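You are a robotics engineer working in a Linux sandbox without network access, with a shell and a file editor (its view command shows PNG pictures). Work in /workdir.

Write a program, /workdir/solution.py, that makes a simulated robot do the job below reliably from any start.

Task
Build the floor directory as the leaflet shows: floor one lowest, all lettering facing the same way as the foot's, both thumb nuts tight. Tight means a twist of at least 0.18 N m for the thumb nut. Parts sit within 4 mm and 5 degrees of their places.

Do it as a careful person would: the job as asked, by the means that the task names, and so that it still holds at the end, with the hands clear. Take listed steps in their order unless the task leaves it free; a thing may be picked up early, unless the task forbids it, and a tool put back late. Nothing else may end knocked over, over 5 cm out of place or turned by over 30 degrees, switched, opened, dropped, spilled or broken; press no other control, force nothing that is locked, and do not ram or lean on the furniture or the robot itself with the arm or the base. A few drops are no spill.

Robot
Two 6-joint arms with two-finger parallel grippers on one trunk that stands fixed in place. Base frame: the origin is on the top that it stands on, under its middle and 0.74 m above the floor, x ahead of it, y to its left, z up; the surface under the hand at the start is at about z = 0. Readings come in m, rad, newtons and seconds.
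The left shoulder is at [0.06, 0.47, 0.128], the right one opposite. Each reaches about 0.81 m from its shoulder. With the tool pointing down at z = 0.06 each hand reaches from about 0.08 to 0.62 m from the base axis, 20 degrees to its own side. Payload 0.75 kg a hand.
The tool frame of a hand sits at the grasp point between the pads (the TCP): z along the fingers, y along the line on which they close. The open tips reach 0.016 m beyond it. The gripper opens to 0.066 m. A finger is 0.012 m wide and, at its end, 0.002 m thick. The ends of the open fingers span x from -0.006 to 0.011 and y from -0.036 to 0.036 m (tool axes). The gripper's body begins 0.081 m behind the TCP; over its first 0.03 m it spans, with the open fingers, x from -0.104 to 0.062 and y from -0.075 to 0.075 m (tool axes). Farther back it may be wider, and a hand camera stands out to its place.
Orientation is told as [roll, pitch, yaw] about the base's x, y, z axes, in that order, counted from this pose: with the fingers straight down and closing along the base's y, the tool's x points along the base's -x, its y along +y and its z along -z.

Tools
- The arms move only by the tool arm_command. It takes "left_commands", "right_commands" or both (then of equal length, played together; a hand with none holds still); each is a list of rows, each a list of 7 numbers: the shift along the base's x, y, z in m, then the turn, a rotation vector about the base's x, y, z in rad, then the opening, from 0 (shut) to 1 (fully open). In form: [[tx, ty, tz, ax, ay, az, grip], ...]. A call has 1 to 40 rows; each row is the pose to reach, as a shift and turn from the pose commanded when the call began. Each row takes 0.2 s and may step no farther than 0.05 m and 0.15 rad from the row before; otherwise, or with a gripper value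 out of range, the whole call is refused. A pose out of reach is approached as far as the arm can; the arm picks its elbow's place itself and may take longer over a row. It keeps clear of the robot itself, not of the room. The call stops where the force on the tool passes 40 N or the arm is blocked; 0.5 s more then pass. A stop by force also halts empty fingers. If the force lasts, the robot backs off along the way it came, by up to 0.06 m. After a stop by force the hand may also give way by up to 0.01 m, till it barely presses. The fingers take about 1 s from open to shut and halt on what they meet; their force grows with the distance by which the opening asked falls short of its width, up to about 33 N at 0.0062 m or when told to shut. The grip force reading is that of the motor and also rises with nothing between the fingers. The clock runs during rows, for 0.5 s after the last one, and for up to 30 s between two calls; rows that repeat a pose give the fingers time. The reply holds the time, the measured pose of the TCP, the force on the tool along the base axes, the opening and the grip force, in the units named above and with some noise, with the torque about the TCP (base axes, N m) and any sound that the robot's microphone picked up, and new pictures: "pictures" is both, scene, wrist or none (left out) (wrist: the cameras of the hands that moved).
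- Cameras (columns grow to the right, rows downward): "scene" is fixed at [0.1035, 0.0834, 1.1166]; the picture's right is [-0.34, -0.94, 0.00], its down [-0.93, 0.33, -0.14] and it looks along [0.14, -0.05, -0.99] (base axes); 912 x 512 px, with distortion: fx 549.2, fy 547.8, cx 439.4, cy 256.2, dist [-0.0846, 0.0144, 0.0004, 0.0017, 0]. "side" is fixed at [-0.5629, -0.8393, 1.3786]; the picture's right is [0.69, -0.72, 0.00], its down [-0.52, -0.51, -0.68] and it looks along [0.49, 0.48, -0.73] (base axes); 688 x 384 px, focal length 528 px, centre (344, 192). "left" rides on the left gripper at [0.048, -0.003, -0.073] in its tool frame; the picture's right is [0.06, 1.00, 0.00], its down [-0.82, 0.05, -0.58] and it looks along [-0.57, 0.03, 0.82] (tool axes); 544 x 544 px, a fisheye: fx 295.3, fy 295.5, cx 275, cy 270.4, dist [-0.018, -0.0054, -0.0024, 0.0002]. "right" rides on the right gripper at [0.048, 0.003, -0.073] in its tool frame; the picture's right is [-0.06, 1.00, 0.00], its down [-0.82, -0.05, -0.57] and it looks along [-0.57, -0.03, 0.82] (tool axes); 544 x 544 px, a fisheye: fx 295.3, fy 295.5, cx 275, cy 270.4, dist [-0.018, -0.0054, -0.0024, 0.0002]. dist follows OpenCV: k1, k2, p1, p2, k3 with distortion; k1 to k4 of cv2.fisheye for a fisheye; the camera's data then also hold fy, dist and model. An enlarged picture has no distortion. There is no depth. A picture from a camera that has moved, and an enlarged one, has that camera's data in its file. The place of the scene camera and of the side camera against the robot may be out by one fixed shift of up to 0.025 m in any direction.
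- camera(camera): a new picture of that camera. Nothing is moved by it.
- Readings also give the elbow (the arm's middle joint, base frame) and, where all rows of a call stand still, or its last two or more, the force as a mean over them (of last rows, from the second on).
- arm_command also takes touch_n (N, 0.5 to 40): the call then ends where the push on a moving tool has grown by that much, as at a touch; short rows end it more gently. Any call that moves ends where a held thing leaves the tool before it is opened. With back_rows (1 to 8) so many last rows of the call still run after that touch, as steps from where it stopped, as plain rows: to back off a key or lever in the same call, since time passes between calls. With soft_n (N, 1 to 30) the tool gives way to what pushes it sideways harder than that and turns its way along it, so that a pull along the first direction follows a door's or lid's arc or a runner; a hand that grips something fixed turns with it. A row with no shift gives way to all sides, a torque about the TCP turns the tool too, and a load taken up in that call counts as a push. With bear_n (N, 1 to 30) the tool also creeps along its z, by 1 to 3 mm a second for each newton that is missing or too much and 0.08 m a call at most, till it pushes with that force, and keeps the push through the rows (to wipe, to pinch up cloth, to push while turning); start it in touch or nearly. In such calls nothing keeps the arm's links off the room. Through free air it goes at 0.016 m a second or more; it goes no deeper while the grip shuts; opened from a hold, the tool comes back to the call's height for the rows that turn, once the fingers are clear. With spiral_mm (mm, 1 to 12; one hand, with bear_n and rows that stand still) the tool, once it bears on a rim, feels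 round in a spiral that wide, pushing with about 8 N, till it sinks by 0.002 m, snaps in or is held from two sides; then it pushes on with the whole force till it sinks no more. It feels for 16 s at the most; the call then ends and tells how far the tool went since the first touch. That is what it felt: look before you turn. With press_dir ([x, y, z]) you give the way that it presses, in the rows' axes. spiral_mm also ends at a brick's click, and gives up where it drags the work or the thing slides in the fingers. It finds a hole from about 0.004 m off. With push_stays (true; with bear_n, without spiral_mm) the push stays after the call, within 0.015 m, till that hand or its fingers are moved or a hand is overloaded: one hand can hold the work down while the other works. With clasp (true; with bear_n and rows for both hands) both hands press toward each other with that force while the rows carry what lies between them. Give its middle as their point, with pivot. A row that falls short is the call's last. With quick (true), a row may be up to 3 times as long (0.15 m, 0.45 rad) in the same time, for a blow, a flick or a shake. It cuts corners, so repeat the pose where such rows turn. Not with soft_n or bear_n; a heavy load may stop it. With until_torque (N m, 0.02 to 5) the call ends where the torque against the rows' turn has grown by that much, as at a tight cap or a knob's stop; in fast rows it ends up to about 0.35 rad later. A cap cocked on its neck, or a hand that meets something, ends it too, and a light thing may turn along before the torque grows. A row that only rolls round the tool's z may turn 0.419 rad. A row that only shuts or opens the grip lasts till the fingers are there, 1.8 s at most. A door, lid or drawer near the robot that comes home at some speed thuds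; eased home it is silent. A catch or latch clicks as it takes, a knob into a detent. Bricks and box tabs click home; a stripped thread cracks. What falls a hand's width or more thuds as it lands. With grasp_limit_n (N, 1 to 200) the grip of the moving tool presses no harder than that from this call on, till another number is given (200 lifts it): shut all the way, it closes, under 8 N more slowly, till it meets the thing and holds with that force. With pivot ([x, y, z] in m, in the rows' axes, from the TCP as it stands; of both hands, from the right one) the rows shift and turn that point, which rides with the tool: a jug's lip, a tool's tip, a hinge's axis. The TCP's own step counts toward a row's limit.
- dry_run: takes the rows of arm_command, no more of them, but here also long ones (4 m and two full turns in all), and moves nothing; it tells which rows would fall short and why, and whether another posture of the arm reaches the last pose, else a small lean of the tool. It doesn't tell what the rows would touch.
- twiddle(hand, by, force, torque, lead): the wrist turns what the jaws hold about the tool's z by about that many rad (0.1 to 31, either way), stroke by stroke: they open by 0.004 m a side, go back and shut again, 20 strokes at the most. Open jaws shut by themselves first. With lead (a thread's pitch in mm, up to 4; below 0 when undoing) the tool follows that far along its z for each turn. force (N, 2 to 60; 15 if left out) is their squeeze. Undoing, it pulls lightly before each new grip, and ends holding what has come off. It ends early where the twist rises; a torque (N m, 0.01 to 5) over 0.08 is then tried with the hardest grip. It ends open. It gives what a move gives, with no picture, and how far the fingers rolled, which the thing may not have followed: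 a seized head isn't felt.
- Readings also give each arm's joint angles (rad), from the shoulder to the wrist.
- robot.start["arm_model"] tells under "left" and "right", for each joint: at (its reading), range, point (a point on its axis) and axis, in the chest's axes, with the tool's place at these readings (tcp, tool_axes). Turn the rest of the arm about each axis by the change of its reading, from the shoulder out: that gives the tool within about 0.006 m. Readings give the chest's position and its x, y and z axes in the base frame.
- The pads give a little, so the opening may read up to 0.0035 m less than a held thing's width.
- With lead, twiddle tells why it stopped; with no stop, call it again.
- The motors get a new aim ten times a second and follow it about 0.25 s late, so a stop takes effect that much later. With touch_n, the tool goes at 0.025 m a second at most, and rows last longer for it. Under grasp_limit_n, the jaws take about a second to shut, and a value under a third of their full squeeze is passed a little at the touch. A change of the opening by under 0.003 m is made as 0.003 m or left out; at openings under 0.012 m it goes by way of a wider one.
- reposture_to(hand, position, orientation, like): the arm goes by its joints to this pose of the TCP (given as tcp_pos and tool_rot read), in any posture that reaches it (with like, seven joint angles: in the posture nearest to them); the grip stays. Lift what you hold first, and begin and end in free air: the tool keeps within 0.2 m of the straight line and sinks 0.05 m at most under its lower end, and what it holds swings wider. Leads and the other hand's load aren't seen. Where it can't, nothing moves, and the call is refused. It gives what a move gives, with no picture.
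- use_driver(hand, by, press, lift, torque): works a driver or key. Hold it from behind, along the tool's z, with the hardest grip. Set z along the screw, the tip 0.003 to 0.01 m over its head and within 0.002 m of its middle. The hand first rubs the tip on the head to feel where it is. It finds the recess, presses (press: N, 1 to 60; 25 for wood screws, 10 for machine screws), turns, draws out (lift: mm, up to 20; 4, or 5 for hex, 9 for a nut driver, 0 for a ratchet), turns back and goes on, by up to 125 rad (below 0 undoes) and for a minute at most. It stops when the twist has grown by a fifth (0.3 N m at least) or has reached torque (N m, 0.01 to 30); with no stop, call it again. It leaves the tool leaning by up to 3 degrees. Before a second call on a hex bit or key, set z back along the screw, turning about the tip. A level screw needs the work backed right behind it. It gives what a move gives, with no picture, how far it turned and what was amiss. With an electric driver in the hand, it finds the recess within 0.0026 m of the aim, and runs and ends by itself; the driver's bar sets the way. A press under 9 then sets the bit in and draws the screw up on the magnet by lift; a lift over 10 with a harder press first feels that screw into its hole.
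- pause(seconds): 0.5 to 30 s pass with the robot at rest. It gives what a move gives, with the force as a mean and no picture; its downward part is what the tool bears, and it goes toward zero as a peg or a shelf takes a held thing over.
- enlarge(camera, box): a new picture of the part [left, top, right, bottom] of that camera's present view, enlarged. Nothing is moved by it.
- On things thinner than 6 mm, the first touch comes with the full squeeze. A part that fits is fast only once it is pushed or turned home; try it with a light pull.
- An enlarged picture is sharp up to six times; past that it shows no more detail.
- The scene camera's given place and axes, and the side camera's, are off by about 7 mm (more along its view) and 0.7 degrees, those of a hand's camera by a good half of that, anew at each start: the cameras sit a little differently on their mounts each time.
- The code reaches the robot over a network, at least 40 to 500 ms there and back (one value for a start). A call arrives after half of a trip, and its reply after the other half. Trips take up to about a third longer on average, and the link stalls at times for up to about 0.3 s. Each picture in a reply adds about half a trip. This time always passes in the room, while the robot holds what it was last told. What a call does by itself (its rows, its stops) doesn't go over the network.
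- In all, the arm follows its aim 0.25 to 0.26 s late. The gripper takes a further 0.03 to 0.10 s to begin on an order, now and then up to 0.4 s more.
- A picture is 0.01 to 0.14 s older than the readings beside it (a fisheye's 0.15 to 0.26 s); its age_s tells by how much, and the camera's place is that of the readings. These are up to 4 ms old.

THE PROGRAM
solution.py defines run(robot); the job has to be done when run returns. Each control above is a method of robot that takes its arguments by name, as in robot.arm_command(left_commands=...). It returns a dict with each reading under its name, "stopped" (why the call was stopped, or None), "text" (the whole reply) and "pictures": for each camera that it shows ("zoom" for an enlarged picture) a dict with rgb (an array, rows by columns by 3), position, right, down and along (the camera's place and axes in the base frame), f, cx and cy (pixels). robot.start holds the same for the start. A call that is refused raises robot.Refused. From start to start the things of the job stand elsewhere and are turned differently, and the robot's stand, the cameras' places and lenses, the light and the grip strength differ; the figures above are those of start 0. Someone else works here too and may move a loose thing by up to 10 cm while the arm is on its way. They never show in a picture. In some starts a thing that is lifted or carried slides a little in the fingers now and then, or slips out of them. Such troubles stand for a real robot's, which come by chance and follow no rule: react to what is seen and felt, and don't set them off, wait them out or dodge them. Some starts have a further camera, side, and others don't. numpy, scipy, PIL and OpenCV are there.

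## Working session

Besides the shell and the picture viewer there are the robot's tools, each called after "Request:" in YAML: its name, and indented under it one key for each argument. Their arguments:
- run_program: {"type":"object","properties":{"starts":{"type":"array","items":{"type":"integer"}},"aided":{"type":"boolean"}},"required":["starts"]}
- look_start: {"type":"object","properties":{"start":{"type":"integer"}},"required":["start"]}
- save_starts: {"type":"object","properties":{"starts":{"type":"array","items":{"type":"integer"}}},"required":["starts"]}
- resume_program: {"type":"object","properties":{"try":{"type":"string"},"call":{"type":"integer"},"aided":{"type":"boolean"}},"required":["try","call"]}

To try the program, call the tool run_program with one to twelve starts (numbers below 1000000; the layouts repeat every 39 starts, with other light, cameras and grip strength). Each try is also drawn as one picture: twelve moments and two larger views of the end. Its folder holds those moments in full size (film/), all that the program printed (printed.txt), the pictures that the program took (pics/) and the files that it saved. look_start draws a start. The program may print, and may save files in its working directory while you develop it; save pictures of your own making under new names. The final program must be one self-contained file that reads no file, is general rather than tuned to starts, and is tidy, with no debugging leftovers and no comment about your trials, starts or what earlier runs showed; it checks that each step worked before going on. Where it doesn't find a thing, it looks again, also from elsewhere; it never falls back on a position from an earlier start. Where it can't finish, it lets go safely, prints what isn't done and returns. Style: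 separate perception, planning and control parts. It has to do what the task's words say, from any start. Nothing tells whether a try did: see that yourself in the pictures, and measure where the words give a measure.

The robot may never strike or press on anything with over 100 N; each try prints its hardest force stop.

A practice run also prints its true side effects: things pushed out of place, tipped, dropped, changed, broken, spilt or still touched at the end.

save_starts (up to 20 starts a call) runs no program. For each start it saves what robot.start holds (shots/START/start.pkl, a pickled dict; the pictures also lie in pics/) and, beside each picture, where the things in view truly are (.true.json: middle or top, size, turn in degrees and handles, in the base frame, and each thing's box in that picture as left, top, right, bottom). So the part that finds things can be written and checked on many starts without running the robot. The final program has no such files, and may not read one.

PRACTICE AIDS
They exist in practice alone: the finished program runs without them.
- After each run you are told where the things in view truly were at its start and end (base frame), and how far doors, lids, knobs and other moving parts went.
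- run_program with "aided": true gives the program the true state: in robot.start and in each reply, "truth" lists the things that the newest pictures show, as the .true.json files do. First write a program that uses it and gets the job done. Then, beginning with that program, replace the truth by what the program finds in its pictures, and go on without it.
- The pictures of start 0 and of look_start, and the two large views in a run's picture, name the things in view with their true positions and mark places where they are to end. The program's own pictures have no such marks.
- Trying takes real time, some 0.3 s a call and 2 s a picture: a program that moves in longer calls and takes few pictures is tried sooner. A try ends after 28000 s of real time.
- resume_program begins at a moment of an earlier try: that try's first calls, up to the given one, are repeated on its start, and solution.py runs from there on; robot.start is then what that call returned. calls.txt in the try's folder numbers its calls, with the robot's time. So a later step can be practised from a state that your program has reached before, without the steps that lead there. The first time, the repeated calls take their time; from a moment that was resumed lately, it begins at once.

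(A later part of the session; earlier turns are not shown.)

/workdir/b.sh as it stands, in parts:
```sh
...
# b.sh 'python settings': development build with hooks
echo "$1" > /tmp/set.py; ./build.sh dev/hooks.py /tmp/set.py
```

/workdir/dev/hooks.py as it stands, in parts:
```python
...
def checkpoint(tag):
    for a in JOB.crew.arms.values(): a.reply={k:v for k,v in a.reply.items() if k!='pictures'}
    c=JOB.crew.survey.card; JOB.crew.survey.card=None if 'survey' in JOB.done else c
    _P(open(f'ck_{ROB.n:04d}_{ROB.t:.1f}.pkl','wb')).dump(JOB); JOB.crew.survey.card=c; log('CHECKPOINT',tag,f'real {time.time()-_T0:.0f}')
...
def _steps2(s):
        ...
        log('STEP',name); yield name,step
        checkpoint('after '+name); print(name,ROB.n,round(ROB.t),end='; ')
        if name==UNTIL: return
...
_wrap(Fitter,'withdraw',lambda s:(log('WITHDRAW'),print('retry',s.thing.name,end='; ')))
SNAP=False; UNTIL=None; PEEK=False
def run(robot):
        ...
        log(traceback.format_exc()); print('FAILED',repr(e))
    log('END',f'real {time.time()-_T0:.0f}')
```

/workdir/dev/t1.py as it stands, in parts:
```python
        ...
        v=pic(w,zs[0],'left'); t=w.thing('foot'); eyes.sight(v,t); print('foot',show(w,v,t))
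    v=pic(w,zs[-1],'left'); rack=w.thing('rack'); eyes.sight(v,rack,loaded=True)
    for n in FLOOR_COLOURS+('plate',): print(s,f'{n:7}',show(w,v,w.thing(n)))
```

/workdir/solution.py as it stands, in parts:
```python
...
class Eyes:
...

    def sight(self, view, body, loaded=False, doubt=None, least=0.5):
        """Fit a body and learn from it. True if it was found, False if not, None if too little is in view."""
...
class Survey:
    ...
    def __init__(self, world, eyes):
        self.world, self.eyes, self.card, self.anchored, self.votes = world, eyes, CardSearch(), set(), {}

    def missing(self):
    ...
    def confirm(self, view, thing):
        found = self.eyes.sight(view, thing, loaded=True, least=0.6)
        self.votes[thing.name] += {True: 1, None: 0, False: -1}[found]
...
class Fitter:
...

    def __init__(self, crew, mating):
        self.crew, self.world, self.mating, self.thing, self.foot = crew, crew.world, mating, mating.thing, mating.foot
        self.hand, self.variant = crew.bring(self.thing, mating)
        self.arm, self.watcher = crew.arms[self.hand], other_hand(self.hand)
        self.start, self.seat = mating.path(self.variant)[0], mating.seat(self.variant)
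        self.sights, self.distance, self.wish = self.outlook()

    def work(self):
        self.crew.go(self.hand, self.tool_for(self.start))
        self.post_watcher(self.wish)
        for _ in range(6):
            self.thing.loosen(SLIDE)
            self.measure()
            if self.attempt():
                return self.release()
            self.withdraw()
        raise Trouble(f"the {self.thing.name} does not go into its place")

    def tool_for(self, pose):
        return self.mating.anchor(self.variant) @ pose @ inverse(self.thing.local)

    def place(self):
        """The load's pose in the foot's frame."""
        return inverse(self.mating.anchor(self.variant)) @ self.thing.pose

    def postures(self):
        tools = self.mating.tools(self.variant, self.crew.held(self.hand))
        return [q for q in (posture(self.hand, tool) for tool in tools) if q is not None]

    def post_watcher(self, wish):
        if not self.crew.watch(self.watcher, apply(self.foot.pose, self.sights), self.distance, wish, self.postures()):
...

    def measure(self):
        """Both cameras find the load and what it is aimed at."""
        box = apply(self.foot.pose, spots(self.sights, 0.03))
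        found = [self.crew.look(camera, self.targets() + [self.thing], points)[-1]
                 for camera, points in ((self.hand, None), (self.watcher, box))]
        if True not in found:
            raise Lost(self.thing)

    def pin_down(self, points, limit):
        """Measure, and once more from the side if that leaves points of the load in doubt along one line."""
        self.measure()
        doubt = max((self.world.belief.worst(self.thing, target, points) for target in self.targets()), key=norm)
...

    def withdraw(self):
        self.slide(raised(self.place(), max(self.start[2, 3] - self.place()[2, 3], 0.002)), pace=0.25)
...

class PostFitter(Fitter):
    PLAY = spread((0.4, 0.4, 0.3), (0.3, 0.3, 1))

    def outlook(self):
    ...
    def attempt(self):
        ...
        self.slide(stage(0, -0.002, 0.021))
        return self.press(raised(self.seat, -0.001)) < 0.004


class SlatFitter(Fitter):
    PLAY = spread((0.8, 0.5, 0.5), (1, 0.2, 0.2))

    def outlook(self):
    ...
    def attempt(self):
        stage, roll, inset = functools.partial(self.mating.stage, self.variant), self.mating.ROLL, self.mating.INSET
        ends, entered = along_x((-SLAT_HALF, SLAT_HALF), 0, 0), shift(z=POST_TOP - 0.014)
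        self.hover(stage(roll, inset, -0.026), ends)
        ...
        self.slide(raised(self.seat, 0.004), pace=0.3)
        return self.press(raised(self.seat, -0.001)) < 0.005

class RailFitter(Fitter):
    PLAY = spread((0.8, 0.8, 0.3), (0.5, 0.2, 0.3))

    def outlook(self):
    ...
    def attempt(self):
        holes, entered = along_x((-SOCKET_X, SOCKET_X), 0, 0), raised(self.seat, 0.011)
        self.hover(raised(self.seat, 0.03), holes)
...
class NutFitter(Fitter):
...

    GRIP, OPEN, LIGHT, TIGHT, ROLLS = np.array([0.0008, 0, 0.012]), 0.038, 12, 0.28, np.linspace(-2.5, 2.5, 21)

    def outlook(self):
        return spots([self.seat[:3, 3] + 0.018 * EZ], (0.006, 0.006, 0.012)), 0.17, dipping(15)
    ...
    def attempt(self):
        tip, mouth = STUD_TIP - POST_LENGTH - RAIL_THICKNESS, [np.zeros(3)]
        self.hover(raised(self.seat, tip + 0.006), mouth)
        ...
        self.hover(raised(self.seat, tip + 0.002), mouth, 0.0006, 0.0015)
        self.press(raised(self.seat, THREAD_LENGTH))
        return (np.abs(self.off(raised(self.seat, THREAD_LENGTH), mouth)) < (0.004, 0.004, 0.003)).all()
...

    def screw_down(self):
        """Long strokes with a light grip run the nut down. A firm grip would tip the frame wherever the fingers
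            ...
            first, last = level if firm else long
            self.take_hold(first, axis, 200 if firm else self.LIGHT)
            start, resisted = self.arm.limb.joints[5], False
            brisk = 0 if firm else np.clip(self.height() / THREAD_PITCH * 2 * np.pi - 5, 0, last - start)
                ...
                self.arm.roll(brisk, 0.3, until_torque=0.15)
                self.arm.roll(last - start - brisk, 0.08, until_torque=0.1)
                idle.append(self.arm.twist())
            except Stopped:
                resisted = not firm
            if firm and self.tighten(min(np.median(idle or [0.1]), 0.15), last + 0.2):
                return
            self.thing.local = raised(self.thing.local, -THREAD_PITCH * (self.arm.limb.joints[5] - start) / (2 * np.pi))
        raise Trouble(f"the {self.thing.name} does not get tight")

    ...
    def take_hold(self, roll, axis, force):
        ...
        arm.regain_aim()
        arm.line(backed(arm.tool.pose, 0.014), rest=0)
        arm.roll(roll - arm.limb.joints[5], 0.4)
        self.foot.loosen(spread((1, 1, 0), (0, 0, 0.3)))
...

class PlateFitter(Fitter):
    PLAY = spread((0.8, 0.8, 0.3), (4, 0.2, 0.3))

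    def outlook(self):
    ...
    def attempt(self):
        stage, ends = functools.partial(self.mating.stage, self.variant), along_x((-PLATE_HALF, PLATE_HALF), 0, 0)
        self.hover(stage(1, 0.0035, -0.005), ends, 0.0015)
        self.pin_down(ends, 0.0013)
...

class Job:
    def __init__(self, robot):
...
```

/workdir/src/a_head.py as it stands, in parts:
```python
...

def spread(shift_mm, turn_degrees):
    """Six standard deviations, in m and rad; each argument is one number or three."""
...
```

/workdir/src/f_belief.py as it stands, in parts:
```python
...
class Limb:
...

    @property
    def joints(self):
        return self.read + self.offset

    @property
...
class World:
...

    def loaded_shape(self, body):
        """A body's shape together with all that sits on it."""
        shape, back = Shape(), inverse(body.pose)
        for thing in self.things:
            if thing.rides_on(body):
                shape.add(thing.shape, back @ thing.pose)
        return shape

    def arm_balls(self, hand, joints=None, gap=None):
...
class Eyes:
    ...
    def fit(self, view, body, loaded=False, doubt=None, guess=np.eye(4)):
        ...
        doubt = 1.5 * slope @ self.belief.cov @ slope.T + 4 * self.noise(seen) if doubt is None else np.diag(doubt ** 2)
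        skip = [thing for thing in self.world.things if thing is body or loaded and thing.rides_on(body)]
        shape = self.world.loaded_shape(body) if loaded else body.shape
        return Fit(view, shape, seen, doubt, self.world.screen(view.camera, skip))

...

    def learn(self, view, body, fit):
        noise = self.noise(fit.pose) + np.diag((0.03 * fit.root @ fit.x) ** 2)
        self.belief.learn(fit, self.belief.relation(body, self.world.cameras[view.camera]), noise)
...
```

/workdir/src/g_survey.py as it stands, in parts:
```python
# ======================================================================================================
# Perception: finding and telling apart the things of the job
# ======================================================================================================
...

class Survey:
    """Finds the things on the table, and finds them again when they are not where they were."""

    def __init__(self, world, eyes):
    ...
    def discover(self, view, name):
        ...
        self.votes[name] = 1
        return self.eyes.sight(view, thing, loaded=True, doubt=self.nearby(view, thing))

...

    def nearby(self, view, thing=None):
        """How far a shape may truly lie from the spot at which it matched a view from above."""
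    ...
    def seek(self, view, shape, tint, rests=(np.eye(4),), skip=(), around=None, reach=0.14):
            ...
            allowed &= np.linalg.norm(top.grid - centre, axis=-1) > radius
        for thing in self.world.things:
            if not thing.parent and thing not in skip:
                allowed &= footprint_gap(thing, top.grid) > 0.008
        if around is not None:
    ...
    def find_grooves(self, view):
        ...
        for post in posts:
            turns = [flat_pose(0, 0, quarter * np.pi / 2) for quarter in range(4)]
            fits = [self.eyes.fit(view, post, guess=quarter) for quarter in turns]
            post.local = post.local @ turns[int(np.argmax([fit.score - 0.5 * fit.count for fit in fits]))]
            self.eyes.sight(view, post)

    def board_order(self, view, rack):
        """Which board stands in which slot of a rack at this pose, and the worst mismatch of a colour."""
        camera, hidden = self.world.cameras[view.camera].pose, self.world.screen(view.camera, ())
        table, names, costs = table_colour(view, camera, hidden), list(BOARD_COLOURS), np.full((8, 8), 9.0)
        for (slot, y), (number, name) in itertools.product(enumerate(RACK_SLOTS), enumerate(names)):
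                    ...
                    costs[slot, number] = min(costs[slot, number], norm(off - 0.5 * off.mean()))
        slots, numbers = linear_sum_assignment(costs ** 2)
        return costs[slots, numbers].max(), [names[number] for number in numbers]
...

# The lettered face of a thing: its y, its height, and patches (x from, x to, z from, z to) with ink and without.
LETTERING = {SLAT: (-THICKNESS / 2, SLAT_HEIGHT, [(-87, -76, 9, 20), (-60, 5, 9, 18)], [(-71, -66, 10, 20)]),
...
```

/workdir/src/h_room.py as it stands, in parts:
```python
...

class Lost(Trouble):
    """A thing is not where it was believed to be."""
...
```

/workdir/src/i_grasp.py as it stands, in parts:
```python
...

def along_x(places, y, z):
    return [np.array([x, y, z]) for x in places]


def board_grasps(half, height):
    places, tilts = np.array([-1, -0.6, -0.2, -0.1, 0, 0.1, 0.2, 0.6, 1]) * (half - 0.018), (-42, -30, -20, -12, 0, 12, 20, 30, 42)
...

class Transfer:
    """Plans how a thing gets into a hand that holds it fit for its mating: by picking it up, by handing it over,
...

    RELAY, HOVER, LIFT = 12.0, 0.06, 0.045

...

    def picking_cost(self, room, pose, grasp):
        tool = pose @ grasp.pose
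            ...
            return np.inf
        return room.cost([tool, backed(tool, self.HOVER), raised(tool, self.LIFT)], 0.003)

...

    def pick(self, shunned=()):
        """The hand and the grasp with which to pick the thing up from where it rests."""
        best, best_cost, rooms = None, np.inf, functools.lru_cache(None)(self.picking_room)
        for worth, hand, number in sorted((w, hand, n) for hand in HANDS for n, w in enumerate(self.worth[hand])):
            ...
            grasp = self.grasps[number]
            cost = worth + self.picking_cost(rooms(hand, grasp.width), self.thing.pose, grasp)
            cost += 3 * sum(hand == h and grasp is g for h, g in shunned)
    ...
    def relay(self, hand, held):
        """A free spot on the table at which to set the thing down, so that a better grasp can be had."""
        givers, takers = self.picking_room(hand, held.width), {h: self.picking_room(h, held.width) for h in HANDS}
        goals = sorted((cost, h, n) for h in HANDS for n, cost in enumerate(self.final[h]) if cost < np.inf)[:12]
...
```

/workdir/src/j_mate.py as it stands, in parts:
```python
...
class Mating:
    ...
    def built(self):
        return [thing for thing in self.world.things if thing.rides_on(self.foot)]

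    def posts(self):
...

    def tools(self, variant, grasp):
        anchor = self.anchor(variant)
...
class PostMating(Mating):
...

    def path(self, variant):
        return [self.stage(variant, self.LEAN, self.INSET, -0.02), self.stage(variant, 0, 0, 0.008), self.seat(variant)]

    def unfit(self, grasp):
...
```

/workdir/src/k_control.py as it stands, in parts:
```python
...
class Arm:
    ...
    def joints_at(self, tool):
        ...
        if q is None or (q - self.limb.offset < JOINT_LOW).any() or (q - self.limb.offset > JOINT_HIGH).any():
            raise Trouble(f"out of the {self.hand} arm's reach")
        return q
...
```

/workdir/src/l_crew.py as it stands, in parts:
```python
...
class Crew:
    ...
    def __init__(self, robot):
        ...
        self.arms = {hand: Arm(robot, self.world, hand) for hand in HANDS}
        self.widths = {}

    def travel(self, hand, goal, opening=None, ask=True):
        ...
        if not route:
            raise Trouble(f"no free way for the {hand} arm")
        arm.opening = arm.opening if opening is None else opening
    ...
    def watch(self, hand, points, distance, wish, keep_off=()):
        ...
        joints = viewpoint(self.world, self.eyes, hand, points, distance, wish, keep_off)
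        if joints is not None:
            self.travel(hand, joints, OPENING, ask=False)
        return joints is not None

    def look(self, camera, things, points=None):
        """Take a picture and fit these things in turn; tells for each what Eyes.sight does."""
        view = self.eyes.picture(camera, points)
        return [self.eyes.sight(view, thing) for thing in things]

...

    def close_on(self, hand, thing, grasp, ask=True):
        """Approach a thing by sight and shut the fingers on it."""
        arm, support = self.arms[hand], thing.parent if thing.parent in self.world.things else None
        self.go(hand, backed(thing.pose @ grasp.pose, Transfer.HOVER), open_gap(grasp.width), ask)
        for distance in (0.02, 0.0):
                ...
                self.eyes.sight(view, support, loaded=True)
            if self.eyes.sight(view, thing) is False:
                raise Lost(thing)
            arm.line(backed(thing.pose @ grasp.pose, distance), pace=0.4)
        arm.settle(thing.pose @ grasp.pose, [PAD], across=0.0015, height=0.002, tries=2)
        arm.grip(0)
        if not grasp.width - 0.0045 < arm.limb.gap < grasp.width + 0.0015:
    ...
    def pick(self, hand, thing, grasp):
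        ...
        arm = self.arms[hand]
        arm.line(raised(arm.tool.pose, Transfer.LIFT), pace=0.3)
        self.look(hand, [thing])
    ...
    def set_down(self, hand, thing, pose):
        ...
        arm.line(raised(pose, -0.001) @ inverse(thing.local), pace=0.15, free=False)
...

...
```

```bash
cd /workdir && cp -r src /tmp/src_020 && PYTHONPATH=dev python3 - <<'E'
from ed import *
# ---------- belief
sub('f','''    @property
    def pose(self):
        return self.parent.pose @ self.local if self.parent else self.local
''','''    def reframe(self, turned):
        """The body lies as before, but its own frame is found to be turned against the one assumed."""
        self.local, self.pivot = self.local @ turned, inverse(turned) @ self.pivot

    @property
    def pose(self):
        return self.parent.pose @ self.local if self.parent else self.local
''')
sub('f','''    def loaded_shape(self, body):
        """A body's shape together with all that sits on it."""
        shape, back = Shape(), inverse(body.pose)
        for thing in self.things:
            if thing.rides_on(body):
                shape.add(thing.shape, back @ thing.pose)
        return shape
''','''    def standing(self):
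        return [thing for thing in self.things if not thing.parent]

    def riders(self, body):
        return [body] + [thing for thing in self.things if thing is not body and thing.rides_on(body)]

    def loaded_shape(self, body):
        """A body's shape together with all that sits on it."""
        shape, back = Shape(), inverse(body.pose)
        for thing in self.riders(body):
            shape.add(thing.shape, back @ thing.pose)
        return shape
''')
sub('f','''        skip = [thing for thing in self.world.things if thing is body or loaded and thing.rides_on(body)]
        shape = self.world.loaded_shape(body) if loaded else body.shape
''','''        skip, shape = (self.world.riders(body), self.world.loaded_shape(body)) if loaded else ([body], body.shape)
''')
sub('f','''    def learn(self, view, body, fit):
        noise =''','''    def likeliest(self, view, body, guesses):
        """Which of these moves of a body, in its own frame, agrees best with a picture."""
        fits = [self.fit(view, body, guess=guess) for guess in guesses]
        return guesses[int(np.argmax([fit.score - 0.5 * fit.count for fit in fits]))]

    def learn(self, view, body, fit):
        noise =''')
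# ---------- survey
s=open('src/g_survey.py').read()
i=s.index('# The lettered face of a thing'); s=s[:i].rstrip()+'\n\n\n'; open('src/g_survey.py','w').write(s)
sub('g','''            turns = [flat_pose(0, 0, quarter * np.pi / 2) for quarter in range(4)]
            fits = [self.eyes.fit(view, post, guess=quarter) for quarter in turns]
            post.local = post.local @ turns[int(np.argmax([fit.score - 0.5 * fit.count for fit in fits]))]
            self.eyes.sight(view, post)
''','''            self.orient(view, post)

    def orient(self, view, thing):
        """Settle by a close picture which way round a thing lies. True if that is not as it was believed."""
        turned = np.eye(4)
        if thing.shape is POST:
            turned = self.eyes.likeliest(view, thing, QUARTERS)
        elif thing.shape in LETTERING:
            turned = lettered_way(self.world, view, thing)
        thing.reframe(turned)
        self.eyes.sight(view, thing)
        return not np.allclose(turned, np.eye(4))

    def review(self, view):
        """The things on the table that a picture shows to be gone from their places."""
        things = [thing for thing in self.world.standing() if thing.shape is not LEAFLET]
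        return [thing for thing in things if self.eyes.sight(view, thing, loaded=True, least=0.55) is False]

    def relocate(self, view, thing, reach):
        """Search a picture for a thing that was dropped, or that was moved with all that sits on it."""
        was, riders = thing.pose, self.world.riders(thing)
        rests = RESTS.get(thing.shape, QUARTERS[::2])
        poses = self.seek(view, self.world.loaded_shape(thing), tint_of(thing.name), rests, riders, was[:3, 3], reach)
        if thing.shape not in RESTS:
            poses = [pose for pose in poses if pose[:3, 0] @ was[:3, 0] > 0]
        if not poses:
            return False
        thing.attach(None, poses[0], ON_TABLE, pivot=frame(poses[0][:3, :3].T))
        if thing.shape is RACK and riders[1:]:
            thing.local = thing.local @ self.slots_off(view, thing)
        return bool(self.eyes.sight(view, thing, loaded=True, doubt=self.nearby(view), least=0.6))

    def slots_off(self, view, rack):
        """The shift of the rack, by whole slots, at which its boards' colours match best."""
        table, boards = self.table_colour(view), self.world.riders(rack)[1:]
        moves = [shift(y=0.03 * step) for step in (0, -1, 1, -2, 2, -3, 3)]
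        mismatch = [[self.colour_off(view, table, board.name, rack.pose @ move @ board.local) for board in boards] for move in moves]
        return moves[int(np.argmin(np.minimum(mismatch, 0.5).mean(1) + 0.05 * (np.arange(len(moves)) > 0)))]

    def table_colour(self, view):
        return table_colour(view, self.world.cameras[view.camera].pose, self.world.screen(view.camera, ()))

    def colour_off(self, view, table, name, pose):
        """How far the colour along the top of a board at this pose is from that of the named board."""
        back, height = inverse(self.world.cameras[view.camera].pose), PLATE_HEIGHT if name == "plate" else SLAT_HEIGHT
        hidden, least = self.world.screen(view.camera, self.world.things), 9.0
        for across in (-0.003, 0, 0.003):
            seen = apply(back @ pose, along_x(np.linspace(-0.07, 0.07, 15), across, height))
            seen = seen[view.shows(seen) & ~hidden(seen)]
            if len(seen) > 4:
                least = min(least, float(colour_gap(np.median(view.colours(seen), 0) - table, name)))
        return least
''')
cut('g','''        camera, hidden = self.world.cameras[view.camera].pose, self.world.screen(view.camera, ())
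        table, names, costs''','''        slots, numbers = linear_sum''','''        table, names = self.table_colour(view), list(BOARD_COLOURS)
        costs = np.array([[self.colour_off(view, table, name, rack @ shift(0, y, RACK_FLOOR)) for name in names] for y in RACK_SLOTS])
''')
sub('g','''        for thing in self.world.things:
            if not thing.parent and thing not in skip:
''','''        for thing in self.world.standing():
            if thing not in skip:
''')
sub('g','''    def nearby(self, view, thing=None):''','''    def nearby(self, view):''')
sub('g','self.nearby(view, thing))','self.nearby(view))')
sub('g','''

class Survey:''','''QUARTERS = [flat_pose(0, 0, quarter * np.pi / 2) for quarter in range(4)]


def lying(rotation, middle, height):
    """The pose of a part that rests turned so, with the point that far along its z at this height."""
    return frame(rotation, height * EZ) @ shift(z=-middle)


RESTS = {SLAT: [lying(rot_x(-np.pi / 2), SLAT_HEIGHT / 2, THICKNESS / 2)],
         PLATE: [lying(rot_x(-np.pi / 2), PLATE_HEIGHT / 2, THICKNESS / 2)],
         POST: [lying(rot_y(end) @ rot_z(roll), POST_LENGTH / 2, POST_HALF) for end in (np.pi / 2, -np.pi / 2) for roll in (0, np.pi)],
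         RAIL: [np.eye(4), lying(rot_x(np.pi), RAIL_HEIGHT, 0)] + [lying(rot_x(side * np.pi / 2), 0.005, 0.013) for side in (-1, 1)],
         NUT: [np.eye(4), lying(rot_x(np.pi), NUT_HEIGHT, 0)]}


def colour_gap(colours, name):
    """How far colours are from a board's; brightness counts half."""
    off = colours - BOARD_COLOURS[name]
    return np.linalg.norm(off - 0.5 * off.mean(-1, keepdims=True), axis=-1)


def tint_of(name):
    if name in BOARD_COLOURS:
        return lambda colours: colour_gap(colours, name) < 0.35
    return SOUGHT[name][1] if name in SOUGHT else None


class Survey:''')
s=open('src/g_survey.py').read()
s+='''# The lettered face of a thing: its y, its height, and patches (x from, x to, z from, z to, in mm); the last is bare.
LETTERING = {SLAT: (-THICKNESS / 2, SLAT_HEIGHT, [(-87, -76, 9, 20), (-60, 5, 9, 18), (-71, -66, 10, 20)]),
             PLATE: (-THICKNESS / 2, PLATE_HEIGHT, [(-55, 55, 29, 34), (-55, 55, 11, 16)]),
             FOOT: (-0.02, None, [(-60, 60, 18, 26), (90, 120, 18, 26)])}


def lettered_way(world, view, thing):
    """The turn of a thing's frame that agrees with the lettering in a picture, or with a bare face."""
    _, height, patches = LETTERING[thing.shape]
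    turns = QUARTERS[::2]
    turns += [turned @ frame(rot_y(np.pi), height * EZ) for turned in turns if height]
    inks = np.array([[ink(world, view, thing, turned, patch) for patch in patches] for turned in turns])
    for turned, values in zip(turns, inks):
        if values[:-1].min() > np.maximum(0.08, 2.2 * values[-1]):
            return turned
    return turns[int(inks[::2].max() < 0.06)]


def ink(world, view, thing, turned, patch):
    """The contrast of fine strokes in a patch of the lettered face, were the thing turned so; nan if it is not seen."""
    x, z = np.meshgrid(np.arange(patch[0] - 3, patch[1] + 3, 0.5) * MM, np.arange(*patch[2:]) * MM)
    pose = inverse(world.cameras[view.camera].pose) @ thing.pose @ turned
    seen = apply(pose, np.dstack([x, np.full(x.shape, LETTERING[thing.shape][0]), z]))
    points = seen.reshape(-1, 3)[::7]
    clear = view.shows(points) & ~world.screen(view.camera, [thing])(points)
    coarse = np.linalg.norm(points, axis=1).mean() > 0.0011 * view.focal[0]
    if coarse or clear.mean() < 0.9 or pose[:3, 1] @ unit(points.mean(0)) < 0.45:
        return np.nan
    colours = view.colours(seen)
    strokes = cv2.blur(colours, (3, 1)) - cv2.blur(colours, (13, 1))
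    return np.linalg.norm(strokes[:, 6:-6], axis=-1).mean()


'''
open('src/g_survey.py','w').write(s)
# along_x belongs to the geometry
sub('i','''def along_x(places, y, z):
    return [np.array([x, y, z]) for x in places]


''','')
sub('a','''def spread(shift_mm''','''def along_x(places, y, z):
    return [np.array([x, y, z]) for x in places]


def spread(shift_mm''')
# ---------- planning
cut('i','    def picking_cost(self, room','    def pick(self, shunned','')
sub('i','''class Transfer:''','''HOVER, LIFT = 0.06, 0.045


def picking_room(world, thing, hand, width):
    near = world.riders(thing.parent if thing.parent in world.things else thing)
    return Room(world, hand, open_gap(width), touching=near, alone=True)


def picking_cost(room, pose, grasp):
    tool = pose @ grasp.pose
    if tool[2, 2] > -0.15 or apply(tool, TIP)[2] < 0.0005:
        return np.inf
    return room.cost([tool, backed(tool, HOVER), raised(tool, LIFT)], 0.003)


def free_places(world, shape, rest):
    """For each spot on the table, the poses in which a shape could rest there clear of the other things."""
    balls = moved_balls(rest, bulk_balls(shape))
    for spot in itertools.product(np.arange(0.12, 0.53, 0.04), np.arange(-0.44, 0.45, 0.04)):
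        poses = [flat_pose(*spot, yaw) for yaw in np.arange(0, 2 * np.pi, np.pi / 4)]
        points = np.array([apply(pose, balls[:, :3]) for pose in poses])
        gaps = np.min([footprint_gap(thing, points) - balls[:, 3] for thing in world.standing()], axis=(0, 2))
        yield [pose @ rest for pose, gap, inside in zip(poses, gaps, points[..., 0].min(1) > 0.08) if gap > 0.028 and inside]


def resting_place(world, hand, held):
    """The pose in which a hand can most easily set its load down on the table; None if there is none."""
    thing = world.load(hand)
    room = picking_room(world, thing, hand, held.width)
    rests = [rest for rest in RESTS[thing.shape] + [np.eye(4)] if (rest @ held.pose)[2, 2] < -0.15]
    poses = [pose for rest in rests for poses in free_places(world, thing.shape, rest) for pose in poses]
    costs = [picking_cost(room, pose, held) for pose in poses]
    return poses[int(np.argmin(costs))] if min(costs, default=np.inf) < np.inf else None


class Transfer:''')
sub('i','RELAY, HOVER, LIFT = 12.0, 0.06, 0.045','RELAY = 12.0')
sub('i','functools.lru_cache(None)(self.picking_room)','functools.lru_cache(None)(functools.partial(picking_room, self.world, self.thing))')
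sub('i','self.picking_cost(rooms(hand','picking_cost(rooms(hand')
sub('i','self.HOVER','HOVER',0)
cut('i','''        givers, takers = self.picking_room''','''# ======================================================================================================
# Planning: viewpoints''','''        rooms = {name: picking_room(self.world, self.thing, name, held.width) for name in HANDS}
        goals = sorted((cost, h, n) for h in HANDS for n, cost in enumerate(self.final[h]) if cost < np.inf)[:12]
        best, best_cost = None, np.inf
        for poses in filter(None, free_places(self.world, self.thing.shape, np.eye(4))):
            give, pose = min(((picking_cost(rooms[hand], pose, held), pose) for pose in poses), key=lambda item: item[0])
            for cost, taker, number in goals:
                for turned in poses[::2] if give + cost < best_cost else ():
                    total = give + cost + picking_cost(rooms[taker], turned, self.grasps[number])
                    if total < best_cost:
                        best, best_cost = pose, total
        return best


''')
sub('j','''        return [thing for thing in self.world.things if thing.rides_on(self.foot)]
''','''        return self.world.riders(self.foot)
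''')
sub('j','''    def tools(self, variant, grasp):''','''    def entered(self, variant):
        """The part's pose on the foot once it is in and let go."""
        return inverse(self.foot.pose) @ self.anchor(variant) @ self.seat(variant)

    def tools(self, variant, grasp):''')
sub('j','''    def path(self, variant):
        seat = self.seat(variant)
        return [raised(seat, 0.028)''','''    def entered(self, variant):
        return raised(super().entered(variant), THREAD_LENGTH)

    def path(self, variant):
        seat = self.seat(variant)
        return [raised(seat, 0.028)''')
# ---------- crew
sub('l','Transfer.HOVER','HOVER',0); sub('l','Transfer.LIFT','LIFT',0)
sub('l','''        if joints is not None:
            self.travel(hand, joints, OPENING, ask=False)
        return joints is not None
''','''        with contextlib.suppress(NoWay):
            if joints is not None:
                self.travel(hand, joints, OPENING, ask=False)
                return True
        return False
''')
sub('l','''            raise Trouble(f"no free way for the {hand} arm")''','''            raise NoWay(f"no free way for the {hand} arm")''')
sub('h','''class Lost(Trouble):''','''class NoWay(Trouble):
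    """An arm can't get to where it should."""


class Lost(Trouble):''')
sub('k','raise Trouble(f"out of the','raise NoWay(f"out of the')
sub('l','''            if self.eyes.sight(view, thing) is False:
                raise Lost(thing)
''','''            if self.eyes.sight(view, thing) is False:
                raise Lost(thing)
            if support and support.shape is RACK and self.survey.slots_off(view, support)[1, 3]:
                raise Lost(support)
''')
sub('l','''    def close_on(self, hand''','''    def grips(self, hand):
        """Whether the fingers stand as wide as what they should hold."""
        return -0.0045 < self.arms[hand].limb.gap - self.widths[hand] < 0.003

    def close_on(self, hand''')
sub('l','''        thing.attach(None, flat_pose(*thing.pose[:2, 3], yaw_of(thing.pose)), spread((2.5, 2.5, 0.4), (0.1, 0.1, 3)))
''','''        thing.attach(None, pose, spread((2.5, 2.5, 0.4), (0.1, 0.1, 3)), pivot=frame(pose[:3, :3].T))
''')
E
grep -n "set_down" -A12 src/l_crew.py | head -16
```

```text
112:    def set_down(self, hand, thing, pose):
113-        arm = self.arms[hand]
114-        self.go(hand, raised(pose, LIFT) @ inverse(thing.local))
115-        thing.loosen(SLIDE)
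116-        self.look(hand, [thing])
117-        arm.settle(raised(pose, 0.006) @ inverse(thing.local), [PAD], across=0.003, height=0.001, tries=2)
118-        arm.line(raised(pose, -0.001) @ inverse(thing.local), pace=0.15, free=False)
119-        thing.attach(None, pose, spread((2.5, 2.5, 0.4), (0.1, 0.1, 3)), pivot=frame(pose[:3, :3].T))
120-        self.let_go(hand, self.widths[hand])
121-
122-    def bring(self, thing, mating):
123-        """Get a thing into a hand that can mate it; gives the hand and the variant of the mating."""
124-        transfer = Transfer(self.world, thing, mating)
--
137:                self.set_down(hand, thing, spot)
138-            elif meeting:
```

```bash
cd /workdir && cat runs/013_start*/log.txt runs/014_start2/log.txt runs/020_start2/log.txt | grep "  fit " | python3 -c "
import sys,re,collections,numpy as np
D=collections.defaultdict(list)
for l in sys.stdin:
    m=re.search(r'fit (\w+)\s+(.*?)\s+n=\s*(\d+) m=([\d.]+)',l)
    if int(m[3])>=14:
        n=m[2].split()[-1]; n='slat' if n in 'red orange yellow green blue purple grey' else n
        D[(m[1]=='scene',n)].append(float(m[4]))
for k,v in sorted(D.items()): print(k,len(v),np.percentile(v,[0,2,10,50]).round(2))"
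```

```text
(False, 'foot') 86 [0.79 0.82 0.88 0.94]
(False, 'holder') 41 [0.77 0.83 0.86 0.92]
(False, 'nut') 55 [0.67 0.76 0.79 0.91]
(False, 'plate') 10 [0.83 0.85 0.91 0.98]
(False, 'post') 232 [0.47 0.56 0.77 0.92]
(False, 'rack') 33 [0.72 0.73 0.74 0.91]
(False, 'rail') 62 [0.53 0.63 0.81 0.92]
(False, 'slat') 60 [0.79 0.86 0.93 0.98]
(True, 'foot') 6 [0.77 0.79 0.86 0.96]
(True, 'holder') 6 [0.71 0.72 0.76 0.84]
(True, 'nut') 5 [1. 1. 1. 1.]
(True, 'rack') 6 [0.76 0.76 0.78 0.81]
(True, 'rail') 6 [0.74 0.75 0.8  0.95]
```

```bash
cd /workdir && PYTHONPATH=dev python3 - <<'E'
from ed import *
sub('f','doubt=None, least=0.5):','doubt=None, least=0.6):')
sub('g','loaded=True, least=0.6)','loaded=True)',0)
sub('g','doubt=self.nearby(view), least=0.6))','doubt=self.nearby(view)))')
sub('g','(-60, 5, 9, 18)','(-60, -25, 9, 18)')
sub('g','[(-55, 55, 29, 34), (-55, 55, 11, 16)]','[(-55, -20, 29, 34), (-55, -20, 11, 16)]')
cut('g','    def review(self, view):','    def relocate(','''    def lose(self, thing):
        """A dropped part is kept under the table's top, out of everything's way, until it is found."""
        thing.attach(None, shift(*thing.pose[:2, 3], -0.5), np.zeros(6))
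        self.astray.add(thing)

    def follow_moves(self, view):
        """Check the things on the table and follow those that were moved; gives those that are still missed."""
        things = [thing for thing in self.world.standing() if thing.shape is not LEAFLET and thing not in self.astray]
        gone = [thing for thing in things if self.eyes.sight(view, thing, loaded=True) is False]
        return [thing for thing in gone if not self.relocate(view, thing, 0.14)]

    def spot(self, view, thing, places, reach):
        """Search a picture for a thing: where it was, on its moved support, at places on the foot, and on the table."""
        base = thing.base()
        if thing not in self.astray:
            if not (self.eyes.sight(view, base, loaded=True, least=0.7) or self.relocate(view, base, reach)):
                return False
            if thing is base or self.eyes.sight(view, thing, least=0.7):
                return True
        was = thing.parent, thing.local, ON_TABLE * 0.1
        for place in places:
            thing.attach(self.world.thing("foot"), place, spread((1, 1, 2), 0.5))
            if view.camera in HANDS and self.eyes.sight(view, thing, least=0.8):
                self.astray.discard(thing)
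                return True
            thing.attach(*was)
        return self.relocate(view, thing, reach)

''')
sub('g','''        thing.attach(None, poses[0], ON_TABLE, pivot=frame(poses[0][:3, :3].T))
        if thing.shape is RACK and riders[1:]:
''','''        thing.attach(None, poses[0], ON_TABLE, pivot=frame(poses[0][:3, :3].T))
        self.astray.discard(thing)
        if thing.shape is RACK:
''')
sub('g','''        moves = [shift(y=0.03 * step) for step in (0, -1, 1, -2, 2, -3, 3)]
''','''        moves = [shift(y=0.03 * step) for step in (0, -1, 1, -2, 2, -3, 3)]
        if len(boards) < 3:
            return moves[0]
''')
sub('g','''        self.world, self.eyes, self.card, self.anchored, self.votes = world, eyes, CardSearch(), set(), {}
''','''        self.world, self.eyes, self.card = world, eyes, CardSearch()
        self.anchored, self.astray, self.votes = set(), set(), {}
''')
sub('l','''        view = self.eyes.picture(camera, points)
        return [self.eyes.sight(view, thing) for thing in things]''','''        self.view = self.eyes.picture(camera, points)
        return [self.eyes.sight(self.view, thing) for thing in things]''')
sub('l','''        self.widths = {}
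''','''        self.widths, self.view = {}, None
''')
s=open('src/l_crew.py').read()
s+='''class Recovery:
    """After a trouble: frees the hands, and finds again whatever is no longer where it was."""

    SPOTS = [(x, y) for x in (0.15, 0.32, 0.5) for y in (-0.48, -0.24, 0, 0.24, 0.48)]

    def __init__(self, crew):
        self.crew, self.world, self.eyes, self.survey = crew, crew.world, crew.eyes, crew.survey

    def clear_up(self, doubted, places):
        """Doubted is a list of things that were missed; places(thing) tells where on the foot one may have landed."""
        for hand in HANDS:
            self.free(hand)
        self.survey.follow_moves(self.eyes.picture("scene"))
        self.park()
        missed = self.survey.follow_moves(self.eyes.picture("scene"))
        for thing in dict.fromkeys(missed + doubted + list(self.survey.astray)):
            if self.crew.holder_of(thing):
                self.find_in_hand(thing)
            else:
                self.find(thing, places(thing))

    def park(self):
        for hand in HANDS:
            self.crew.park(hand)

    def free(self, hand):
        """Notice a load that is gone, and draw an empty hand back from whatever it is near."""
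        arm = self.crew.arms[hand]
        arm.call("pause", seconds=1.0)
        if self.world.load(hand) and not self.crew.grips(hand):
            self.survey.lose(self.world.load(hand))
        if not self.world.load(hand):
            if arm.opening < arm.limb.gap - 0.002:
                arm.grip(open_gap(arm.limb.gap))
            if Room(self.world, hand).clearance(arm.limb.joints) < 0.005:
                with contextlib.suppress(NoWay):
                    arm.line(backed(arm.tool.pose, 0.04), rest=0)

    def find_in_hand(self, thing):
        view = self.eyes.picture(self.crew.holder_of(thing))
        swings = [thing.pivot @ frame(rot_y(angle * DEG)) @ inverse(thing.pivot) for angle in range(-90, 91, 10)]
        thing.loosen(Eyes.SLIPPED)
        thing.local = thing.local @ self.eyes.likeliest(view, thing, swings)
        self.eyes.sight(view, thing)

    def find(self, thing, places):
        for view, reach in self.views(thing.pose[:3, 3]):
            if self.survey.spot(view, thing, places, reach) and self.examine(thing):
                return
        raise Trouble(f"the {thing.name} is nowhere to be seen")

    def views(self, origin):
        """Pictures of the table, first round a point, then ever farther off; each with how far from it to search."""
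        yield self.eyes.picture("scene"), 0.25
        spots = sorted(self.SPOTS, key=lambda spot: norm(spot - origin[:2]))
        for number, spot in enumerate([origin[:2]] * 2 + spots):
            points = (*spot, 0) + BOX_CORNERS * (0.1, 0.1, 0)
            for hand in self.empty_hands(spot)[::-1 if number == 1 else 1]:
                if self.crew.watch(hand, points, 0.36, dipping(70)):
                    yield self.eyes.picture(hand), 0.25 if number < 2 else 2.0
                    break

    def empty_hands(self, spot):
        hands = [hand for hand in HANDS if not self.world.load(hand)]
        return sorted(hands, key=lambda hand: norm(SHOULDER[hand][:2] - spot[:2]))

    def examine(self, thing):
        """A close look at a thing that was found again; False if it isn't there after all."""
        points = corners_of(thing)
        wish = looking(thing.pose[:3, 2] - 0.8 * EZ) if thing.shape is POST and not thing.parent else dipping(60)
        for hand in self.empty_hands(points.mean(0)):
            if self.crew.watch(hand, points + 0.001 * EZ, 0.24, wish):
                view = self.eyes.picture(hand, points)
                if self.eyes.sight(view, thing, loaded=True) is False:
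                    return False
                if thing.shape in RESTS and not thing.parent:
                    self.survey.orient(view, thing)
                break
        return True


'''
open('src/l_crew.py','w').write(s)
# ---------- fitters
cut('m','    def __init__(self, crew, mating):','    def tool_for(','''    def __init__(self, crew, mating):
        self.crew, self.world, self.mating, self.thing, self.foot = crew, crew.world, mating, mating.thing, mating.foot
        self.hand, self.variant = self.fetch()
        self.arm, self.watcher = crew.arms[self.hand], other_hand(self.hand)
        self.start, self.seat = mating.path(self.variant)[0], mating.seat(self.variant)
        self.sights, self.distance, self.wish = self.outlook()

    def fetch(self):
        return self.crew.bring(self.thing, self.mating)

    def work(self):
        self.crew.survey.follow_moves(self.crew.eyes.picture("scene"))
        self.crew.go(self.hand, self.tool_for(self.start))
        self.post_watcher(self.wish)
        for _ in range(5):
            self.thing.loosen(SLIDE)
            self.measure()
            if self.thing.shape in LETTERING and self.crew.survey.orient(self.crew.view, self.thing):
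                raise Trouble(f"the {self.thing.name} is held the wrong way round")
            with contextlib.suppress(Stopped, Lost):
                if self.attempt() and self.is_in():
                    break
            self.withdraw()
        else:
            raise Trouble(f"the {self.thing.name} does not go into its place")
        self.release()
        if self.crew.look(self.watcher, [self.foot, self.thing])[1] is False:
            raise Lost(self.thing)

''')
cut('m','    def measure(self):','    def pin_down(','''    def measure(self):
        """Both cameras find the load and what it is aimed at."""
        box = apply(self.foot.pose, spots(self.sights, 0.03))
        found = np.array([self.crew.look(camera, self.targets() + [self.thing], points)
                          for camera, points in ((self.hand, None), (self.watcher, box))], bool)
        if not found[:, :-1].any():
            raise Lost(self.foot)
        if not found[:, -1].any():
            raise Lost(self.thing)

''')
cut('m','    def withdraw(self):','class PostFitter(','''    def is_in(self):
        place = inverse(self.mating.anchor(self.variant)) @ self.foot.pose @ self.mating.entered(self.variant)
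        return (np.abs(self.off(place, self.ENDS)) < self.TOLERANCE).all()

    def withdraw(self):
        self.slide(raised(self.place(), max(self.start[2, 3] - self.place()[2, 3], 0.002)), pace=0.25)
        self.arm.regain_aim()
        self.thing.loosen(spread(1.2, (2, 3, 1)))
        if not self.crew.grips(self.hand):
            raise Lost(self.thing)
        self.arm.line(self.tool_for(self.start))

    def release(self):
        self.thing.attach(self.foot, self.mating.entered(self.variant), self.PLAY)
        self.crew.let_go(self.hand, self.crew.widths[self.hand], self.mating.retreat(self.arm.tool.pose))


''')
sub('m','''    PLAY = spread((0.4, 0.4, 0.3), (0.3, 0.3, 1))
''','''    PLAY, ENDS, TOLERANCE = spread((0.4, 0.4, 0.3), (0.3, 0.3, 1)), [0.02 * EZ], (0.004, 0.004, 0.007)
''')
sub('m','''    PLAY = spread((0.8, 0.5, 0.5), (1, 0.2, 0.2))
''','''    PLAY, ENDS, TOLERANCE = spread((0.8, 0.5, 0.5), (1, 0.2, 0.2)), along_x((-SLAT_HALF, SLAT_HALF), 0, 0), (0.005, 0.005, 0.01)
''')
sub('m','''    PLAY = spread((0.8, 0.8, 0.3), (0.5, 0.2, 0.3))
''','''    PLAY, ENDS, TOLERANCE = spread((0.8, 0.8, 0.3), (0.5, 0.2, 0.3)), along_x((-SOCKET_X, SOCKET_X), 0, 0), (0.004, 0.004, 0.006)
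''')
sub('m','''    PLAY = spread((0.8, 0.8, 0.3), (4, 0.2, 0.3))
''','''    PLAY, ENDS, TOLERANCE = spread((0.8, 0.8, 0.3), (4, 0.2, 0.3)), along_x((-PLATE_HALF, PLATE_HALF), 0, 0), (0.003, 0.003, 0.004)
''')
sub('m','''ends, entered = along_x((-SLAT_HALF, SLAT_HALF), 0, 0), shift''','''ends, entered = self.ENDS, shift''')
sub('m','''holes, entered = along_x((-SOCKET_X, SOCKET_X), 0, 0), raised''','''holes, entered = self.ENDS, raised''')
sub('m','''self.variant), along_x((-PLATE_HALF, PLATE_HALF), 0, 0)
''','''self.variant), self.ENDS
''')
sub('m','''        self.press(raised(self.seat, -0.001))
        return (np.abs(self.off(self.seat, ends)) < (0.003, 0.003, 0.004)).all()''','''        return self.press(raised(self.seat, -0.001)) < 0.005''')
sub('m','''np.linspace(-2.5, 2.5, 21)
''','''np.linspace(-2.5, 2.5, 21)
    PLAY, ENDS, TOLERANCE = spread((1, 1, 0.3), 0.3), [np.zeros(3)], (0.004, 0.004, 0.003)
''')
sub('m','''STUD_TIP - POST_LENGTH - RAIL_THICKNESS, [np.zeros(3)]''','''STUD_TIP - POST_LENGTH - RAIL_THICKNESS, self.ENDS''')
cut('m','''        self.press(raised(self.seat, THREAD_LENGTH))''','    def screw_down','''        return self.press(raised(self.seat, THREAD_LENGTH)) < 0.004

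    def release(self):
        self.thing.attach(self.foot, self.mating.entered(self.variant), self.PLAY)
        self.screw_down()

''')
sub('m','''            self.take_hold(first, axis, 200 if firm else self.LIGHT)
''','''            self.take_hold(first + (self.arm.limb.joints[5] - first + 0.3) % (np.pi / 4) - 0.3, axis, 200 if firm else self.LIGHT)
''')
sub('m','''                self.arm.roll(last - start - brisk, 0.08, until_torque=0.1)
                idle.append(self.arm.twist())
''','''                self.arm.roll(last - start - brisk, 0.08, until_torque=0.1)
                resisted = self.arm.twist() > 0.2
                idle += [] if resisted else [self.arm.twist()]
''')
sub('m','''            if firm and self.tighten(min(np.median(idle or [0.1]), 0.15), last + 0.2):
                return
''','''            if firm and self.tighten(min(np.median(idle or [0.1]), 0.15), last + 0.2):
                self.crew.tight.add(self.thing)
                return self.crew.let_go(self.hand, 2 * NUT_RADIUS, self.mating.retreat(self.arm.tool.pose))
''')
sub('m','''                resisted = not firm
''','''                resisted = True
''')
sub('m','''            self.thing.local = raised(self.thing.local, -THREAD''','''            resisted = resisted and (not firm or self.height() < 0.001)
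            self.thing.local = raised(self.thing.local, -THREAD''')
sub('l','self.widths, self.view = {}, None','self.widths, self.view, self.tight = {}, None, set()')
sub('m','''class PlateFitter(''','''class NutTightener(NutFitter):
    """Screws down a nut that already sits on its stud."""

    def fetch(self):
        options = [(cost, variant, hand, grasp) for hand in HANDS
                   for (cost, variant), grasp in zip(self.mating.options(hand, GRASPS[NUT]), GRASPS[NUT])]
        _, variant, hand, grasp = min(options, key=lambda option: option[0])
        self.crew.go(hand, self.mating.tools(variant, grasp)[-1], self.OPEN)
        self.crew.arms[hand].line(backed(self.crew.arms[hand].tool.pose, -0.008))
        return hand, variant

    def work(self):
        self.post_watcher(self.wish)
        self.screw_down()


class PlateFitter(''')
sub('m','''        arm.line(backed(arm.tool.pose, 0.014), rest=0)
''','''        arm.line(backed(arm.tool.pose, np.clip(0.026 - apply(inverse(arm.tool.pose) @ self.thing.pose, 0.0105 * EZ)[2], 0, 0.016)), rest=0)
''')
# ---------- job
cut('n','class Job:',None,'''PARTS = ("first post", "second post") + FLOOR_COLOURS + ("rail", "first nut", "second nut", "plate")


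class Job:
    TRIES = 6

    def __init__(self, robot):
        self.robot, self.crew = robot, Crew(robot)
        self.world, self.recovery, self.done, self.rounds = self.crew.world, Recovery(self.crew), [], 0

    def steps(self):
        steps = [("cameras", self.find_cameras), ("survey", self.survey), ("inspection", self.inspect)]
        return steps + [(name, functools.partial(self.fit, name)) for name in PARTS] + [("last look", self.last_look)]

    def work(self):
        for name, step in self.steps():
            if name not in self.done:
                self.persist(step)
                self.done.append(name)

    def persist(self, step):
        """Do a step; after a trouble, clear up and do it again."""
        doubted, trouble = [], None
        for _ in range(self.TRIES):
            try:
                if trouble:
                    self.recovery.clear_up(doubted, self.landings)
                doubted = []
                return step()
            except (Trouble, self.robot.Refused) as error:
                doubted, trouble = doubted + ([error.thing] if isinstance(error, Lost) else []), error
        raise trouble

    def find_cameras(self):
        crew = self.crew
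        for hand, arm in crew.arms.items():
            arm.regain_aim()
            arm.follow([arm.limb.joints + (0, -0.25, 0, 0, 0.25, 0), posture(hand, parking_pose(hand))])
            for opening in (0.02, OPENING):
                arm.grip(opening)
                arm.send([arm.aim] * 2)
                crew.eyes.sight_fingers(crew.eyes.picture(hand))

    def survey(self):
        crew, aside = self.crew, 0.04 * np.sin(2.0 * self.rounds * np.array([1, 2, 0]))
        self.rounds += 1
        for first in range(0, len(SURVEY_VIEWS), 2):
            for hand, side in zip(HANDS, (1, -1)):
                for (x, y), bearing, elevation, distance in SURVEY_VIEWS[first:first + 2]:
                    tool = viewing_pose(hand, aside + (x, side * y, 0), side * bearing * DEG, elevation * DEG, distance)
                    with contextlib.suppress(NoWay):
                        crew.go(hand, tool, ask=False)
                    crew.survey.study(crew.eyes.picture(hand))
            crew.survey.study(crew.eyes.picture("scene"))
            if not crew.survey.missing():
                return
        raise Trouble("not found: " + ", ".join(crew.survey.missing()))

    def inspect(self):
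        """Close looks at the lettering and at the posts' grooves."""
        crew, world = self.crew, self.world
        for name, steepness, distance in (("foot", 0.9, 0.28), ("rack", 1.4, 0.3), ("holder", 2.0, 0.2)):
            thing = world.thing(name)
            points = corners_of(thing)
            points = (points[points[:, 2] > 0.1] if name == "holder" else points) + 0.001 * EZ
            hands = HANDS[::-1 if thing.pose[1, 3] < (-0.05 if name == "foot" else 0) else 1]
            hand = next((h for h in hands if crew.watch(h, points, distance, looking(thing.pose[:3, 1] - steepness * EZ))), None)
            view = crew.eyes.picture(hand or "scene", points)
            if not crew.eyes.sight(view, thing, loaded=True):
                raise Lost(thing)
            if name == "holder":
                crew.survey.find_grooves(view)
            else:
                for part in world.riders(thing):
                    crew.survey.orient(view, part)

    def mating(self, thing):
        """A part's mating and the fitter for it."""
        world, built = self.world, self.world.riders(self.world.thing("foot"))
        sides = [side for side in (-1, 1) if not any(
            other.shape is thing.shape and other is not thing and other.local[0, 3] * side > 0 for other in built)]
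        if thing.shape is NUT and thing in built:
            return NutMating(world, thing, [int(np.sign(thing.local[0, 3]))]), NutTightener
        if thing.shape is SLAT:
            return SlatMating(world, thing, FLOOR_COLOURS.index(thing.name)), SlatFitter
        if thing.shape in (POST, NUT):
            return (PostMating(world, thing, sides), PostFitter) if thing.shape is POST else (NutMating(world, thing, sides), NutFitter)
        return (RailMating(world, thing), RailFitter) if thing.shape is RAIL else (PlateMating(world, thing), PlateFitter)

    def landings(self, thing):
        """The places on the foot into which the part at hand may have fallen."""
        if thing.name != next((name for name in PARTS if name not in self.done), None) or "inspection" not in self.done:
            return []
        mating = self.mating(thing)[0]
        return list({round(place[0, 3], 2): place for place in map(mating.entered, mating.variants)}.values())

    def fit(self, name):
        thing = self.world.thing(name)
        if not thing.rides_on(self.world.thing("foot")) or thing.shape is NUT and thing not in self.crew.tight:
            mating, fitter = self.mating(thing)
            fitter(self.crew, mating).work()

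    def last_look(self):
        crew, foot = self.crew, self.world.thing("foot")
        self.recovery.park()
        points = np.vstack([corners_of(part) for part in self.world.riders(foot)]) + 0.001 * EZ
        for hand, side in zip(HANDS, (1, -1)):
            if crew.watch(hand, points, 0.33, looking(foot.pose[:3, 1] - (0, side, 0.4))):
                crew.look(hand, self.world.riders(foot))
                crew.park(hand)


def run(robot):
    Job(robot).work()
''')
# ---------- hooks
h='dev/hooks.py'
sub(h,"if 'survey' in JOB.done else c","if 'survey' in JOB.done else c")
sub(h,"SNAP=False;","""_wrap(Recovery,'clear_up',lambda s,d,p:(log('RECOVER',[t.name for t in d],repr(sys._getframe(2).f_locals.get('trouble'))),print('recover',repr(sys._getframe(2).f_locals.get('trouble'))[:70],ROB.n,end='; '),checkpoint('trouble')),lambda s,r,*a:(log('RECOVERED'),checkpoint('recovered')))
_wrap(Survey,'relocate',None,lambda s,r,v,t,reach:log(' RELOCATE',v.camera,t.name,r,_place(t.pose)))
_wrap(Survey,'orient',None,lambda s,r,v,t:r and log(' REORIENT',t.name))
_wrap(Survey,'slots_off',None,lambda s,r,v,t:r[1,3] and log(' SLOTS_OFF',r[1,3]))
_wrap(Survey,'lose',lambda s,t:log(' LOSE',t.name,_place(t.pose)))
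_wrap(Fitter,'off',None,lambda s,r,*a:log(' off',r.ravel()*1e3))
_ink=ink
def ink(w,v,t,T,p):
    r=_ink(w,v,t,T,p); _INK.append(r*1e3); return r
_INK=[]; _lw=lettered_way
def lettered_way(w,v,t):
    _INK.clear(); r=_lw(w,v,t); log('  ink',t.name,' '.join('-' if x!=x else f'{x:.0f}' for x in _INK)); return r
_wrap(Job,'last_look',None,lambda s,r:[log(' FINAL',t.name,_place(t.local)) for t in s.world.riders(s.world.thing('foot'))[1:]])
SNAP=False;""")
sub(h,"print(name,ROB.n,round(ROB.t),end='; ')","0")
sub(h,"    log('END',","    print('done',JOB.done[-1:],ROB.n,round(ROB.t)); log('END',")
E
./b.sh ''; python3 -m pyflakes solution.py 2>/dev/null | head; cd dev && python3 p1.py 2 5 && python3 t1.py 2>&1 | head -3
```

```text
2 foot[ 0.33 -0.07] fir:r[0 t0 x+1]=0 sec:r[0 t-30 x+1]=0 red:l[-86 t42 x+1]>[9 t-12 x+1]5@[0.2  0.04 0.11]=2 blu:l[86 t-42 x-1]>[-17 t-12 x+1]4@[ 0.2  -0.03  0.11]=1 rai:r[0 t-20 x-1]=0 fir:r[-3 t0 x-1]=0 sec:l[2 t-9 x+0]=7 pla:l[-6 t42 x+1]=0 7
5 foot[ 0.28 -0.02] fir:r[0 t0 x+1]=0 sec:r[0 t-30 x+1]=1 red:l[-86 t42 x+1]>[9 t-12 x+1]5@[0.36 0.04 0.11]=2 blu:l[9 t20 x-1]=1 rai:r[0 t20 x+1]=0 fir:r[-3 t-5 x-1]=6 sec:r[0 t-5 x+0]>[0.16 0.04]l[-2 t0 x-1]=0 pla:l[0 t30 x+1]=0 5
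Traceback (most recent call last):
  File "/workdir/dev/t1.py", line 12, in <module>
    v=pic(w,zs[0],'left'); t=w.thing('foot'); eyes.sight(v,t); print('foot',show(w,v,t))
```

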